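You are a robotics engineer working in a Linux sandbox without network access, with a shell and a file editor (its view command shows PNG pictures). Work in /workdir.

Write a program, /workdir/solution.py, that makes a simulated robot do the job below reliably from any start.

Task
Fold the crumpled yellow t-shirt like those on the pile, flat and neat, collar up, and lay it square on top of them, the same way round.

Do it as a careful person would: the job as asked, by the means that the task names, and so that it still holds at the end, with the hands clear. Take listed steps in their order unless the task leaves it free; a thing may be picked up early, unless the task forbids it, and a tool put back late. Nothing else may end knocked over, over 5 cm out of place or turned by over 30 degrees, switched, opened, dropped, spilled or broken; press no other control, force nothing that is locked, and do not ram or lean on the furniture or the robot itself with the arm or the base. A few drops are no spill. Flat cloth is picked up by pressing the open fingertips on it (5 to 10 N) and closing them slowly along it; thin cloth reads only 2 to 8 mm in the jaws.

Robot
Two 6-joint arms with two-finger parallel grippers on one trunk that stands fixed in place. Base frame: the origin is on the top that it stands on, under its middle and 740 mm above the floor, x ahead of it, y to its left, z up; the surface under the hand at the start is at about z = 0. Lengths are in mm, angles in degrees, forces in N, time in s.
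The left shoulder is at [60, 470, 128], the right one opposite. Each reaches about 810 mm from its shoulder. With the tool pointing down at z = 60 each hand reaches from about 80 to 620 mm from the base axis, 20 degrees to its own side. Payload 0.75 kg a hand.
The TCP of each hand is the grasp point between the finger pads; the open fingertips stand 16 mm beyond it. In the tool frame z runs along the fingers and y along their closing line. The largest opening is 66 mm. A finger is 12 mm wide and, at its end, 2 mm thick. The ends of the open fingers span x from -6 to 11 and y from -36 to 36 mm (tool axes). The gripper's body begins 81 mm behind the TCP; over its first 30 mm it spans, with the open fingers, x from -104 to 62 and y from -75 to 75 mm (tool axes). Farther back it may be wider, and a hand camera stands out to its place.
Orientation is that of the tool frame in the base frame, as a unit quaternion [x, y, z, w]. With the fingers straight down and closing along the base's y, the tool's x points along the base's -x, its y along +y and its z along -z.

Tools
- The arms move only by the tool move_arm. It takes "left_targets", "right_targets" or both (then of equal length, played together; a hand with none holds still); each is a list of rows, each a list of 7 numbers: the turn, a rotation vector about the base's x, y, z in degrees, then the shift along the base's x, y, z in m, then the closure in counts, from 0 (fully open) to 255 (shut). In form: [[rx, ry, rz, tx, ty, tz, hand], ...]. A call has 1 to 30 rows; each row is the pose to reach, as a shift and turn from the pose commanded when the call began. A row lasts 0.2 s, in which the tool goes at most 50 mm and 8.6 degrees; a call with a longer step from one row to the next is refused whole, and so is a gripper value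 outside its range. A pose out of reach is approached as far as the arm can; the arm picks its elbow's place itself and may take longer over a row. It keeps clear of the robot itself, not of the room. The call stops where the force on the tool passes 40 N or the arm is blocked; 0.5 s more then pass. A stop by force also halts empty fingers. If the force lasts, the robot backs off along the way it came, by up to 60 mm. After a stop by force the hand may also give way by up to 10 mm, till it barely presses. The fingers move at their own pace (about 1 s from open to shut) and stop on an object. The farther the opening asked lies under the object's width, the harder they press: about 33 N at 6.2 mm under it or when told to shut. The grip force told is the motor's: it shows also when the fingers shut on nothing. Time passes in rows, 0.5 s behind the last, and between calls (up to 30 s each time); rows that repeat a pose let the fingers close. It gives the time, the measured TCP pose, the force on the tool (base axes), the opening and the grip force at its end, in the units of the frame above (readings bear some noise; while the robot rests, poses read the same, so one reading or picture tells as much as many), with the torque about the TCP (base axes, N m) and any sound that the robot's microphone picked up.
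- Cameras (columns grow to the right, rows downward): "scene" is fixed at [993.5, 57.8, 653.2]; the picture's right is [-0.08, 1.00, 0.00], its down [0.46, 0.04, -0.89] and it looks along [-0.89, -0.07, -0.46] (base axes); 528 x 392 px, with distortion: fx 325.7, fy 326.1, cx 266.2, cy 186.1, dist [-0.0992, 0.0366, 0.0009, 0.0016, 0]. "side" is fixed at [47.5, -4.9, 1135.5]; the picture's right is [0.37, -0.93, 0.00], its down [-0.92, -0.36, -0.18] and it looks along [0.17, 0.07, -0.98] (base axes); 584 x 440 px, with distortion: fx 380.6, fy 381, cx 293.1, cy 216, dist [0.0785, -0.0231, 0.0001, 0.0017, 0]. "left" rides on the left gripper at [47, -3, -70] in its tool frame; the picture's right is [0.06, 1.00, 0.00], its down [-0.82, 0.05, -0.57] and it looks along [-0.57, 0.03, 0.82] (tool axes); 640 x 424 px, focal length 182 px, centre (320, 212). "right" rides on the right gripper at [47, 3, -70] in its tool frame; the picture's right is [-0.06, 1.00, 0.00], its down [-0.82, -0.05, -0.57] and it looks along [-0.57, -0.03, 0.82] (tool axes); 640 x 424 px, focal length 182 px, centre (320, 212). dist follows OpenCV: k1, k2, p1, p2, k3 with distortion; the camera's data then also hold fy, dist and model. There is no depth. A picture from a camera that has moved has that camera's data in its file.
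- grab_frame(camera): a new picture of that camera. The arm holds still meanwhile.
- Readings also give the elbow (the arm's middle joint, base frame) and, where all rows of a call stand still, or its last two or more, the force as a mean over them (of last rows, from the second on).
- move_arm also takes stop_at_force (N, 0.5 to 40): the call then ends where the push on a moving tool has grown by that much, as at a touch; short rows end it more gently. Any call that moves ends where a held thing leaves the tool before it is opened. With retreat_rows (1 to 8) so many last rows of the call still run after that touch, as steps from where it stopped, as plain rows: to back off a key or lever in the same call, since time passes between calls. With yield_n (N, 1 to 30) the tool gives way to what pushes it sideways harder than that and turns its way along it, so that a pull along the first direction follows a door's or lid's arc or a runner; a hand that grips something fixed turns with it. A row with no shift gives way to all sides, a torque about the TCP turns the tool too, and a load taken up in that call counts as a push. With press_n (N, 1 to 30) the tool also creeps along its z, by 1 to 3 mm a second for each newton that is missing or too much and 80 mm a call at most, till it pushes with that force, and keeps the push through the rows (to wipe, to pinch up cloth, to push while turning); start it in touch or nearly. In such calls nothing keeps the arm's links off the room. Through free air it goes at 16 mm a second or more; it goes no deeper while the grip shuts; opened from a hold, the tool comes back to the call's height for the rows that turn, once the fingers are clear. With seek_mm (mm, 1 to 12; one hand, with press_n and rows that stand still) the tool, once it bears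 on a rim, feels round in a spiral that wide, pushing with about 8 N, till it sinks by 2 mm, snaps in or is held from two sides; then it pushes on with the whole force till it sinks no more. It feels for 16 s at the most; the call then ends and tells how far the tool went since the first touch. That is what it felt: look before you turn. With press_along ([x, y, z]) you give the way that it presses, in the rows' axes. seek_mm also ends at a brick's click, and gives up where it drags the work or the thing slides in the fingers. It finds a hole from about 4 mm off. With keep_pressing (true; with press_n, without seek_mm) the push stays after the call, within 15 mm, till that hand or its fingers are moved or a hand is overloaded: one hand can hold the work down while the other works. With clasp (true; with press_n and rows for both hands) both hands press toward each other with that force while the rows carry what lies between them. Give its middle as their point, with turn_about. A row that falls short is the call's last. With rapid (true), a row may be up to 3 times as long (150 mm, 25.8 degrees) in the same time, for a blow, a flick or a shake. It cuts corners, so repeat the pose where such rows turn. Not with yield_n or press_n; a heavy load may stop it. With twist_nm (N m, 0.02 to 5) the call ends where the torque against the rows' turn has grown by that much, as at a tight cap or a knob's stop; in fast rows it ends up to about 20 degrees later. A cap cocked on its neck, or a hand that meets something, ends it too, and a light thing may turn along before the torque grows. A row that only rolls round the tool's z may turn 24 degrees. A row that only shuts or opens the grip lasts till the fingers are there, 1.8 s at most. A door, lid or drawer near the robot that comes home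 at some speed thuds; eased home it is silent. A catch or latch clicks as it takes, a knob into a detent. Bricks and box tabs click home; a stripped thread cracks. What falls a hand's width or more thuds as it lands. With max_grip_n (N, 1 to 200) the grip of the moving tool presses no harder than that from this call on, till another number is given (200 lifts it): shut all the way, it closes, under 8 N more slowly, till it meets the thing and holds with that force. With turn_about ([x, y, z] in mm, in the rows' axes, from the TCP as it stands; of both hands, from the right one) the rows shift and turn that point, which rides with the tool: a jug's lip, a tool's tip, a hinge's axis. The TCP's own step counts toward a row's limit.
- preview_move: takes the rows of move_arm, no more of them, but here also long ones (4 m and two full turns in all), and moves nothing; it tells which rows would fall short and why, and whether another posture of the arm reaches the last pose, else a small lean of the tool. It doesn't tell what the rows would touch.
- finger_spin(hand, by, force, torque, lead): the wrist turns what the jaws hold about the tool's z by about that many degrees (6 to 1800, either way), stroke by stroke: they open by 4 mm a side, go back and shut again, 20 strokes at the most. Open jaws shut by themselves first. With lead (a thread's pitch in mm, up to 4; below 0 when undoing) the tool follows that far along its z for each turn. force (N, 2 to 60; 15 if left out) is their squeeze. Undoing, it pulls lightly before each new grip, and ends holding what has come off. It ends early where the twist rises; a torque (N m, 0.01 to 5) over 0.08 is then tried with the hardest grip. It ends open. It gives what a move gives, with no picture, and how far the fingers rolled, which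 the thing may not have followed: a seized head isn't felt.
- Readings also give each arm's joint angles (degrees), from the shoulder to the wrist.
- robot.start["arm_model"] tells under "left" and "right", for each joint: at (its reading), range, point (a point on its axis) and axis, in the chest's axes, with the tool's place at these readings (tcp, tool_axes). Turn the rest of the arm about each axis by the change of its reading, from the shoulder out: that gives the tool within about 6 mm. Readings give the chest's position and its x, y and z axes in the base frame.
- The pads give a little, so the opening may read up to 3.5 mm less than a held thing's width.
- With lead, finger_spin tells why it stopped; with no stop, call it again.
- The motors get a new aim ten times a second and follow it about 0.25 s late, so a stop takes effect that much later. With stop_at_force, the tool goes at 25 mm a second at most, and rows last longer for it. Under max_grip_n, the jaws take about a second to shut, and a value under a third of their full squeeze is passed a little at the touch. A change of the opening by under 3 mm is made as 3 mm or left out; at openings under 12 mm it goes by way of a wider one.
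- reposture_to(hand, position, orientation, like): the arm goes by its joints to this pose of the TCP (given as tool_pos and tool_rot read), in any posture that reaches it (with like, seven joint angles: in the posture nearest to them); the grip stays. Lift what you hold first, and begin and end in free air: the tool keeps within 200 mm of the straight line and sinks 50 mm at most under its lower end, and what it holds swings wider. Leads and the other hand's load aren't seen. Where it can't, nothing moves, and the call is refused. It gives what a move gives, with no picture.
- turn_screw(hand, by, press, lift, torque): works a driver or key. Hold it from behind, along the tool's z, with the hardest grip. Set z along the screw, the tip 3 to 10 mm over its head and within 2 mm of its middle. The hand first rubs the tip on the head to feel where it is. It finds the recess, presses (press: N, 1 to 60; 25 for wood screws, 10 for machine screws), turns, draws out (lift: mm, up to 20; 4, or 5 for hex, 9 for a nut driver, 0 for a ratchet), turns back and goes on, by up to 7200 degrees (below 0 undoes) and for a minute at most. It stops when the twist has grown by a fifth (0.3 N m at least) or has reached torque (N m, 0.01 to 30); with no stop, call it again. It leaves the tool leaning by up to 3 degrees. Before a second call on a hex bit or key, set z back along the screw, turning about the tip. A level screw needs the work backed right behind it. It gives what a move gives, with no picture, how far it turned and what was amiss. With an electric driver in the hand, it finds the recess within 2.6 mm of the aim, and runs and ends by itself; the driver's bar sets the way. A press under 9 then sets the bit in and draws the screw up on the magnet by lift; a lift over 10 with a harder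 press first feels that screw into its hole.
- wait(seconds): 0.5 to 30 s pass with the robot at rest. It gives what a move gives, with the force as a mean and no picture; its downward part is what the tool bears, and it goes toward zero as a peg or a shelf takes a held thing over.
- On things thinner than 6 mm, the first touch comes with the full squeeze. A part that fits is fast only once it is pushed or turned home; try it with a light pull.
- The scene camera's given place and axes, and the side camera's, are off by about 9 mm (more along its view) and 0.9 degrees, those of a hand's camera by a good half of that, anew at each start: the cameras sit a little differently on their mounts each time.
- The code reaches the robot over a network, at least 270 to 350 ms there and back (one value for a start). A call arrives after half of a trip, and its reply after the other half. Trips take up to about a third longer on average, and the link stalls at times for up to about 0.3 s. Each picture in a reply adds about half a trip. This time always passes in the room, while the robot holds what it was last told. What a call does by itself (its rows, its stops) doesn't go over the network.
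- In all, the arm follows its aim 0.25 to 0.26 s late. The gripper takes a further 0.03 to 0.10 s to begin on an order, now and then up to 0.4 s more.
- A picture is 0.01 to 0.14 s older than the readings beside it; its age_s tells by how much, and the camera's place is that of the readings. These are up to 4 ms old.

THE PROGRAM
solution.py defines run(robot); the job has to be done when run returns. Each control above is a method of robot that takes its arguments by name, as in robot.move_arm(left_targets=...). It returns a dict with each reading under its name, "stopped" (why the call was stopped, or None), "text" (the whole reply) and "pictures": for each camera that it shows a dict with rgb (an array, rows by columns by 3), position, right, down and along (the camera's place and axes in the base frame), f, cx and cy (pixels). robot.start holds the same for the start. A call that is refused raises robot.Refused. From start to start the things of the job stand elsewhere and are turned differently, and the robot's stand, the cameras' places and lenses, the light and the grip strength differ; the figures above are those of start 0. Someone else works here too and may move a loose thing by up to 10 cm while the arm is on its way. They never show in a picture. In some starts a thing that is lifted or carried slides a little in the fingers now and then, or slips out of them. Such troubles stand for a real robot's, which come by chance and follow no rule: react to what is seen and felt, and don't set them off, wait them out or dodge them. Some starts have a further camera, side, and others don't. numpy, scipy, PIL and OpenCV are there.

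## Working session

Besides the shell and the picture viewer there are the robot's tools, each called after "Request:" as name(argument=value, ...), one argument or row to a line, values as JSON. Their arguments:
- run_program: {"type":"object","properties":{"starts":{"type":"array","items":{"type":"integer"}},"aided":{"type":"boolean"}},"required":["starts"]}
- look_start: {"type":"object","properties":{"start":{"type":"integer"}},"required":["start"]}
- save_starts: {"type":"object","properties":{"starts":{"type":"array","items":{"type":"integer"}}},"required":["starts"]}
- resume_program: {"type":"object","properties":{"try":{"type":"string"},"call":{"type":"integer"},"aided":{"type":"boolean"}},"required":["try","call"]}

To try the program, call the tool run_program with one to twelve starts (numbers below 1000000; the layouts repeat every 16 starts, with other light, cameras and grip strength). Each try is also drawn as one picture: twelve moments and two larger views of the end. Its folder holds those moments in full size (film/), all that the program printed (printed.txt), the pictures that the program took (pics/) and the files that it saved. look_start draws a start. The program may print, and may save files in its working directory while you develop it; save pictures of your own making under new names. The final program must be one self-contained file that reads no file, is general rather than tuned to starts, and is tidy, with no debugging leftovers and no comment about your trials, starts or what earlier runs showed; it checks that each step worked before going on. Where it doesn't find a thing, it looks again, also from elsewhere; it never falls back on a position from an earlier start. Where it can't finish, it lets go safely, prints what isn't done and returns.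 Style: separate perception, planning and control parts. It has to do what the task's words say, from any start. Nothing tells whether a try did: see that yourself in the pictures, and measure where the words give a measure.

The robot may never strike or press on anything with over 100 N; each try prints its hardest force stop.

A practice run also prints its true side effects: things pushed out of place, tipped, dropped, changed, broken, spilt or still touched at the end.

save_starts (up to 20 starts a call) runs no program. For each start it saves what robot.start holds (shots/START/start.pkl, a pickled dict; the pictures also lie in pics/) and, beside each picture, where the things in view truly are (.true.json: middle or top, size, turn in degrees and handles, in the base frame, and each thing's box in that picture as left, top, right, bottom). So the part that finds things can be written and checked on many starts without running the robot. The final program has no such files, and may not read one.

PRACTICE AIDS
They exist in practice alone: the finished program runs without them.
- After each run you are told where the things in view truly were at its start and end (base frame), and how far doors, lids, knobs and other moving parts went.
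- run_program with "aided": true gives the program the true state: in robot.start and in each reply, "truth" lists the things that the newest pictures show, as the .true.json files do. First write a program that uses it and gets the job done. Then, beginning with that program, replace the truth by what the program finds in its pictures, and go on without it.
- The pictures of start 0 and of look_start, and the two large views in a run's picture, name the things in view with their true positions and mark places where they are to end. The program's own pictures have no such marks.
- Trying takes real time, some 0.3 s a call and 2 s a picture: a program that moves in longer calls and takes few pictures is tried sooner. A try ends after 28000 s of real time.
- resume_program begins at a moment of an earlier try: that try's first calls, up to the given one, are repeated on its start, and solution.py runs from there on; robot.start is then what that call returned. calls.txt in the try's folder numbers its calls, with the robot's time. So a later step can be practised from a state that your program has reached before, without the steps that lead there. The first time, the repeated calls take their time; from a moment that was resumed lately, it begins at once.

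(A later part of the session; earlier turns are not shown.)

View /workdir/view/a.png

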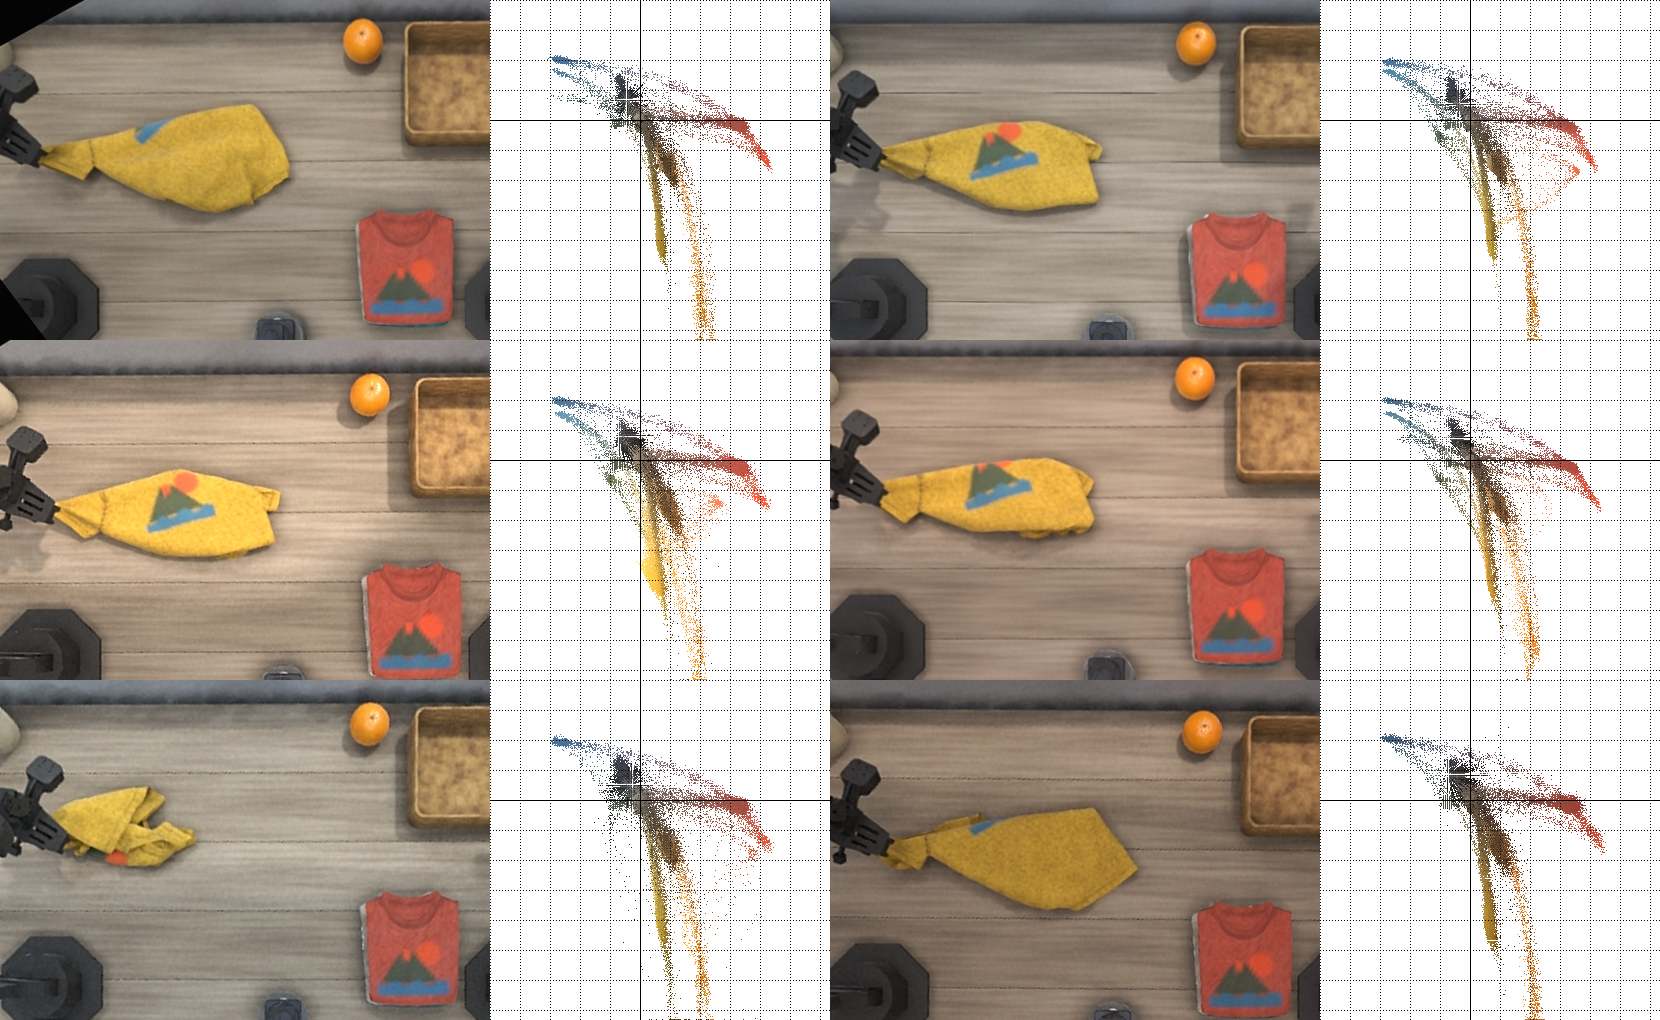

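```bash
cd /workdir; ls -la . src dev runs | head -100; cat src/a_head.py src/c_arm.py src/e_ctl.py
```

```text
.:
total 40
drwxr-xr-x  9 agent agent 4096 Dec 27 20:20 .
drwxr-xr-x 22 root  root  4096 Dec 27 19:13 ..
drwxr-xr-x  3 agent agent 4096 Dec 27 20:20 dev
drwxr-xr-x  2 agent agent 4096 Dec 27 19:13 pics
drwxr-xr-x 19 agent agent 4096 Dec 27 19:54 runs
drwxr-xr-x 58 agent agent 4096 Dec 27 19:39 shots
-rw-r--r--  1 agent agent 1702 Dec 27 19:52 solution.py
drwxr-xr-x  2 agent agent 4096 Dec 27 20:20 src
drwxr-xr-x  3 agent agent 4096 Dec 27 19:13 start0
drwxr-xr-x  2 agent agent 4096 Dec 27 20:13 view

dev:
total 72
drwxr-xr-x 3 agent agent  4096 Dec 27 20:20 .
drwxr-xr-x 9 agent agent  4096 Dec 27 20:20 ..
drwxr-xr-x 2 agent agent  4096 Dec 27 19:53 __pycache__
-rw-r--r-- 1 agent agent 10274 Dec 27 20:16 cloth.py
-rw-r--r-- 1 agent agent   780 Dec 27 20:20 col.py
-rw-r--r-- 1 agent agent  3992 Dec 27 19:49 ctl.py
-rw-r--r-- 1 agent agent  3081 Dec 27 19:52 exp.py
-rw-r--r-- 1 agent agent  1191 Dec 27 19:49 geo.py
-rw-r--r-- 1 agent agent  5699 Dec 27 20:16 jit.py
-rw-r--r-- 1 agent agent 11714 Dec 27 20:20 mock.py
-rw-r--r-- 1 agent agent   807 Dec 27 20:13 mont.py
-rw-r--r-- 1 agent agent   513 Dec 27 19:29 sheet.py
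-rw-r--r-- 1 agent agent   800 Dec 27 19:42 tab.py

runs:
total 76
drwxr-xr-x 19 agent agent 4096 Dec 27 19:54 .
drwxr-xr-x  9 agent agent 4096 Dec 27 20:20 ..
drwxr-xr-x  4 agent agent 4096 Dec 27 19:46 004_start1
drwxr-xr-x  4 agent agent 4096 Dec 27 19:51 005_start12
drwxr-xr-x  4 agent agent 4096 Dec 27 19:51 005_start14
drwxr-xr-x  4 agent agent 4096 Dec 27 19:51 005_start3
drwxr-xr-x  4 agent agent 4096 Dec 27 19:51 005_start7
drwxr-xr-x  4 agent agent 4096 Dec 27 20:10 006_start0
drwxr-xr-x  4 agent agent 4096 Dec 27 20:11 006_start1
drwxr-xr-x  4 agent agent 4096 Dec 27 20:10 006_start10
drwxr-xr-x  4 agent agent 4096 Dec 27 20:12 006_start11
drwxr-xr-x  4 agent agent 4096 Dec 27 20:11 006_start2
drwxr-xr-x  4 agent agent 4096 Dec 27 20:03 006_start3
drwxr-xr-x  4 agent agent 4096 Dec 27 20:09 006_start4
drwxr-xr-x  4 agent agent 4096 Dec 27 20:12 006_start5
drwxr-xr-x  4 agent agent 4096 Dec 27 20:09 006_start6
drwxr-xr-x  4 agent agent 4096 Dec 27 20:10 006_start7
drwxr-xr-x  4 agent agent 4096 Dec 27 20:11 006_start8
drwxr-xr-x  4 agent agent 4096 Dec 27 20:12 006_start9

src:
total 24
drwxr-xr-x 2 agent agent 4096 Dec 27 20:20 .
drwxr-xr-x 9 agent agent 4096 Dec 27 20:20 ..
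-rw-r--r-- 1 agent agent  739 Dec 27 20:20 a_head.py
-rw-r--r-- 1 agent agent 3409 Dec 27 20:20 c_arm.py
-rw-r--r-- 1 agent agent 6760 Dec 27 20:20 e_ctl.py
import cv2
import numpy as np
from scipy import ndimage
from scipy.optimize import least_squares
from scipy.spatial import cKDTree
from scipy.spatial.transform import Rotation

# Lengths are in mm and angles in degrees, in the robot's base frame.
LEFT, RIGHT = "left", "right"
HANDS = (LEFT, RIGHT)


class Setback(Exception):
    """A step did not go as planned; the job has to look again."""


def unit(degrees):
    return np.array([np.cos(np.radians(degrees)), np.sin(np.radians(degrees))])


def heading(vector):
    return float(np.degrees(np.arctan2(vector[1], vector[0])))


def wrap(degrees, period=360):
    return (degrees + period / 2) % period - period / 2


def length(vectors):
    return np.linalg.norm(vectors, axis=-1)


# ======================================================================================
# Arm geometry: what the hands can reach
# ======================================================================================

SHOULDER = {LEFT: np.array([60.0, 470, 128]), RIGHT: np.array([60.0, -470, 128])}
UPPER_ARM, FOREARM, WRIST_TO_TCP, TIP = 306.0, 300.0, 200.0, 16.0
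WRIST_REACH = 586.0
OPEN = 66.0
TILTS = np.arange(0.0, 96.0)
# Balls (x, y, z, radius) that cover a gripper, in its tool frame.
HAND_BALLS = np.array([[0, 0, -12, 22], [0, 0, -55, 36], [0, 42, -100, 38], [0, -42, -100, 38],
                       [-68, 0, -95, 40], [30, 0, -95, 36], [0, 0, -150, 42], [0, 0, -200, 45.0]])


def tool_rotation(yaw, tilt):
    """Fingers down, closing across the heading yaw, their tips swung forward by tilt."""
    return Rotation.from_euler("ZY", [yaw, 180 - tilt], degrees=True)


def bearing(hand, point):
    """Heading from a hand's shoulder to a point."""
    return heading(np.asarray(point)[:2] - SHOULDER[hand][:2])


def arm_posture(hand, point, yaw, tilts):
    """For each tilt: whether the arm can hold the pose, its elbow and its wrist."""
    tilts = np.radians(np.atleast_1d(tilts))
    fingers = np.c_[np.outer(np.sin(tilts), unit(yaw)), -np.cos(tilts)]
    wrist = np.asarray(point, float) - WRIST_TO_TCP * fingers - SHOULDER[hand]
    span, out = length(wrist), length(wrist[:, :2])
    lean = np.arctan2(out, wrist[:, 2]) - np.arccos(
        np.clip((UPPER_ARM ** 2 + span ** 2 - FOREARM ** 2) / (2 * UPPER_ARM * span), -1, 1))
    ahead = wrist[:, :2] / out[:, None]
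    elbow = UPPER_ARM * np.c_[ahead * np.sin(lean)[:, None], np.cos(lean)]
    forearm = (wrist - elbow) / FOREARM
    under = np.c_[ahead * forearm[:, 2:], -(ahead * forearm[:, :2]).sum(1)]
    good = ((span <= WRIST_REACH) & (out > 90) & (lean < np.radians(78))
            & ((fingers * forearm).sum(1) > np.cos(np.radians(118))) & ((fingers * under).sum(1) > 0.08))
    return good, elbow + SHOULDER[hand], wrist + SHOULDER[hand]


def least_tilt(hand, point, yaw, wanted=0.0):
    """The tilt nearest to the wanted one at which a hand reaches a point, or None."""
    good = TILTS[arm_posture(hand, point, yaw, TILTS)[0]]
    if not len(good):
        return None
    return float(np.clip(wanted, good[0], good[-1]))


def arm_balls(hand, pose):
    """Balls that cover a hand and its forearm at a pose (x, y, z, yaw, tilt)."""
    _, elbow, wrist = arm_posture(hand, pose[:3], pose[3], pose[4])
    gripper = pose[:3] + tool_rotation(*pose[3:5]).apply(HAND_BALLS[:, :3])
    forearm = np.linspace(elbow[0], wrist[0], 7)[:-1]
    return np.r_[gripper, forearm], np.r_[HAND_BALLS[:, 3], [38] * 6]


def clearance(poses):
    """Least gap between the arms, and between them and the camera post at the origin."""
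    balls = [arm_balls(hand, np.asarray(pose, float)) for hand, pose in poses.items()]
    gaps = [(length(centres[:, :2]) - radii).min() - 18 for centres, radii in balls]
    if len(balls) == 2:
        (first, first_radii), (second, second_radii) = balls
        gaps.append((length(first[:, None] - second) - first_radii[:, None] - second_radii).min())
    return min(gaps)


def tip_offset(yaw, tilt):
    """From the TCP to the lowest edge of the fingertips."""
    return np.r_[unit(yaw) * (TIP * unit(tilt)[1] - 2.5 * unit(tilt)[0]),
                 -TIP * unit(tilt)[0] - 11 * unit(tilt)[1]]


# ======================================================================================
# Control
# ======================================================================================

ROW_SHIFT, ROW_TURN, MAX_ROWS = 47.0, 8.2, 30
PARK = {LEFT: (300, 540, 220), RIGHT: (300, -540, 220)}


class Goal:
    """A waypoint of one hand's fingertips; what is left out stays as it is."""

    def __init__(self, tip=None, yaw=None, tilt=None, opening=None, rows=1):
        self.values = [*(tip if tip is not None else [None] * 3), yaw, tilt, opening]
        self.rows = rows

    def after(self, state):
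        return np.array([old if new is None else new for old, new in zip(state, self.values)], float)


def tool_pose(hand, state):
    """TCP pose (x, y, z, yaw, tilt) for a fingertip state, tilted as far as reach demands."""
    tip, yaw, tilt = state[:3], state[3], state[4]
    for _ in range(3):
        tilt = least_tilt(hand, tip - tip_offset(yaw, tilt), yaw, state[4])
        if tilt is None:
            raise Setback(f"the {hand} hand cannot reach {np.round(tip)}")
    return np.r_[tip - tip_offset(yaw, tilt), yaw, tilt]


def plan_rows(states, paths, pace=1.0):
    """Rows of (state, pose) for each hand that play the paths together, waypoint by waypoint."""
    rows = {hand: [] for hand in paths}
    now = {hand: states[hand] for hand in paths}
    for index in range(max(map(len, paths.values()))):
        goals = {hand: path[index] if index < len(path) else Goal() for hand, path in paths.items()}
        ends = {hand: goals[hand].after(now[hand]) for hand in paths}
        shares = np.linspace(0, 1, 13)
        cost = np.zeros(12)
        for hand in paths:
            steps = np.diff([tool_pose(hand, now[hand] + s * (ends[hand] - now[hand])) for s in shares], axis=0)
            cost = np.max([cost, length(steps[:, :3]) / ROW_SHIFT, length(steps[:, 3:]) / ROW_TURN], axis=0)
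        cost = np.r_[0, np.cumsum(cost / pace + 1e-6)]
        count = max(int(np.ceil(cost[-1] - 1e-3)), *(goal.rows for goal in goals.values()))
        for share in np.interp(np.arange(1, count + 1) / count * cost[-1], cost, shares):
            for hand in paths:
                state = now[hand] + share * (ends[hand] - now[hand])
                rows[hand].append((state, tool_pose(hand, state)))
        now = ends
    return rows


class Hands:
    """Moves the two hands along fingertip paths and keeps track of what they were told."""

    def __init__(self, robot):
        self.robot = robot
        self.reply = robot.start
        self.state, self.position, self.rotation = {}, {}, {}
        for hand in HANDS:
            shut = self.reply[f"{hand}_finger_force"] > 5
            self.adopt_reading(hand, 0.0 if shut else min(OPEN, self.width(hand)))

    def width(self, hand):
        return self.reply[f"{hand}_gripper_width"]

    def holds(self, hand):
        return self.state[hand][5] == 0 and self.width(hand) > 0.7

    def lag(self, hand):
        """How far the hand stands off its command."""
        return np.array(self.reply[f"{hand}_tool_pos"]) - self.position[hand]

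    def tip(self, hand):
        """Measured place of the fingertips."""
        return self.state[hand][:3] + self.lag(hand)

    def adopt_reading(self, hand, opening):
        self.position[hand] = np.array(self.reply[f"{hand}_tool_pos"], float)
        self.rotation[hand] = Rotation.from_quat(self.reply[f"{hand}_tool_rot"])
        axes = self.rotation[hand].as_matrix()
        ahead = bearing(hand, self.position[hand])
        yaw = ahead + wrap(heading(axes[:2, 1]) - 90 - ahead)
        tilt = max(0.0, heading([-axes[2, 2], axes[:2, 2] @ unit(yaw)]))
        self.state[hand] = np.r_[self.position[hand] + tip_offset(yaw, tilt), yaw, tilt, opening]

    def move(self, paths, pace=1.0):
        """Plays the paths; raises Setback if a hand is stopped or falls short."""
        rows = plan_rows(self.state, paths, pace)
        limit = 3 if pace > 1 else 1
        steps = self.split_long_steps(rows, limit)
        for first in range(0, len(steps), MAX_ROWS):
            self.play(steps[first:first + MAX_ROWS], rapid=pace > 1)

    def split_long_steps(self, rows, limit):
        """Steps of {hand: (state, position, rotation)}, none longer than a row may be."""
        last = {hand: (self.state[hand], self.position[hand], self.rotation[hand]) for hand in rows}
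        steps = []
        for row in zip(*rows.values()):
            goal = {hand: (state, pose[:3], tool_rotation(*pose[3:])) for hand, (state, pose) in zip(rows, row)}
            turns = {hand: (goal[hand][2] * last[hand][2].inv()).as_rotvec() for hand in rows}
            parts = int(np.ceil(max(1e-3, *(max(length(goal[hand][1] - last[hand][1]) / 49.5,
                                                np.degrees(length(turns[hand])) / 8.5) for hand in rows)) / limit))
            for share in np.arange(1, parts + 1) / parts:
                steps.append({hand: (goal[hand][0], last[hand][1] + share * (goal[hand][1] - last[hand][1]),
                                     Rotation.from_rotvec(share * turns[hand]) * last[hand][2]) for hand in rows})
            last = goal
        return steps

    def play(self, steps, rapid):
        arguments = {"rapid": True} if rapid else {}
        for hand in steps[0]:
            arguments[f"{hand}_targets"] = [
                [*(rotation * self.rotation[hand].inv()).as_rotvec(degrees=True),
                 *(position - self.position[hand]) / 1000, float(np.clip(255 * (1 - state[5] / OPEN), 0, 255))]
                for state, position, rotation in (step[hand] for step in steps)]
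        try:
            self.reply = self.robot.move_arm(**arguments)
        except self.robot.Refused as refusal:
            raise Setback(f"a move was refused: {refusal}")
        for hand, (state, position, rotation) in steps[-1].items():
            self.state[hand], self.position[hand], self.rotation[hand] = state, position, rotation
        astray = [hand for hand in steps[0] if length(self.lag(hand)) > 40]
        if self.reply["stopped"] or astray:
            for hand in steps[0]:
                self.adopt_reading(hand, self.state[hand][5])
            raise Setback(self.reply["stopped"] or f"the {astray[0]} hand fell short")

    def park(self, hands=HANDS):
        """Opens the hands, raises them and takes them out of the cameras' way."""
        paths = {}
        for hand in hands:
            x, y, z, yaw = self.state[hand][:4]
            back = 0.12 * (SHOULDER[hand][:2] - (x, y)) * (length(SHOULDER[hand][:2] - (x, y)) > 500)
            paths[hand] = [Goal((x + back[0], y + back[1], max(z, 170))),
                           Goal(PARK[hand], 0, 0, OPEN)]
        self.move(paths, pace=1.6)
```

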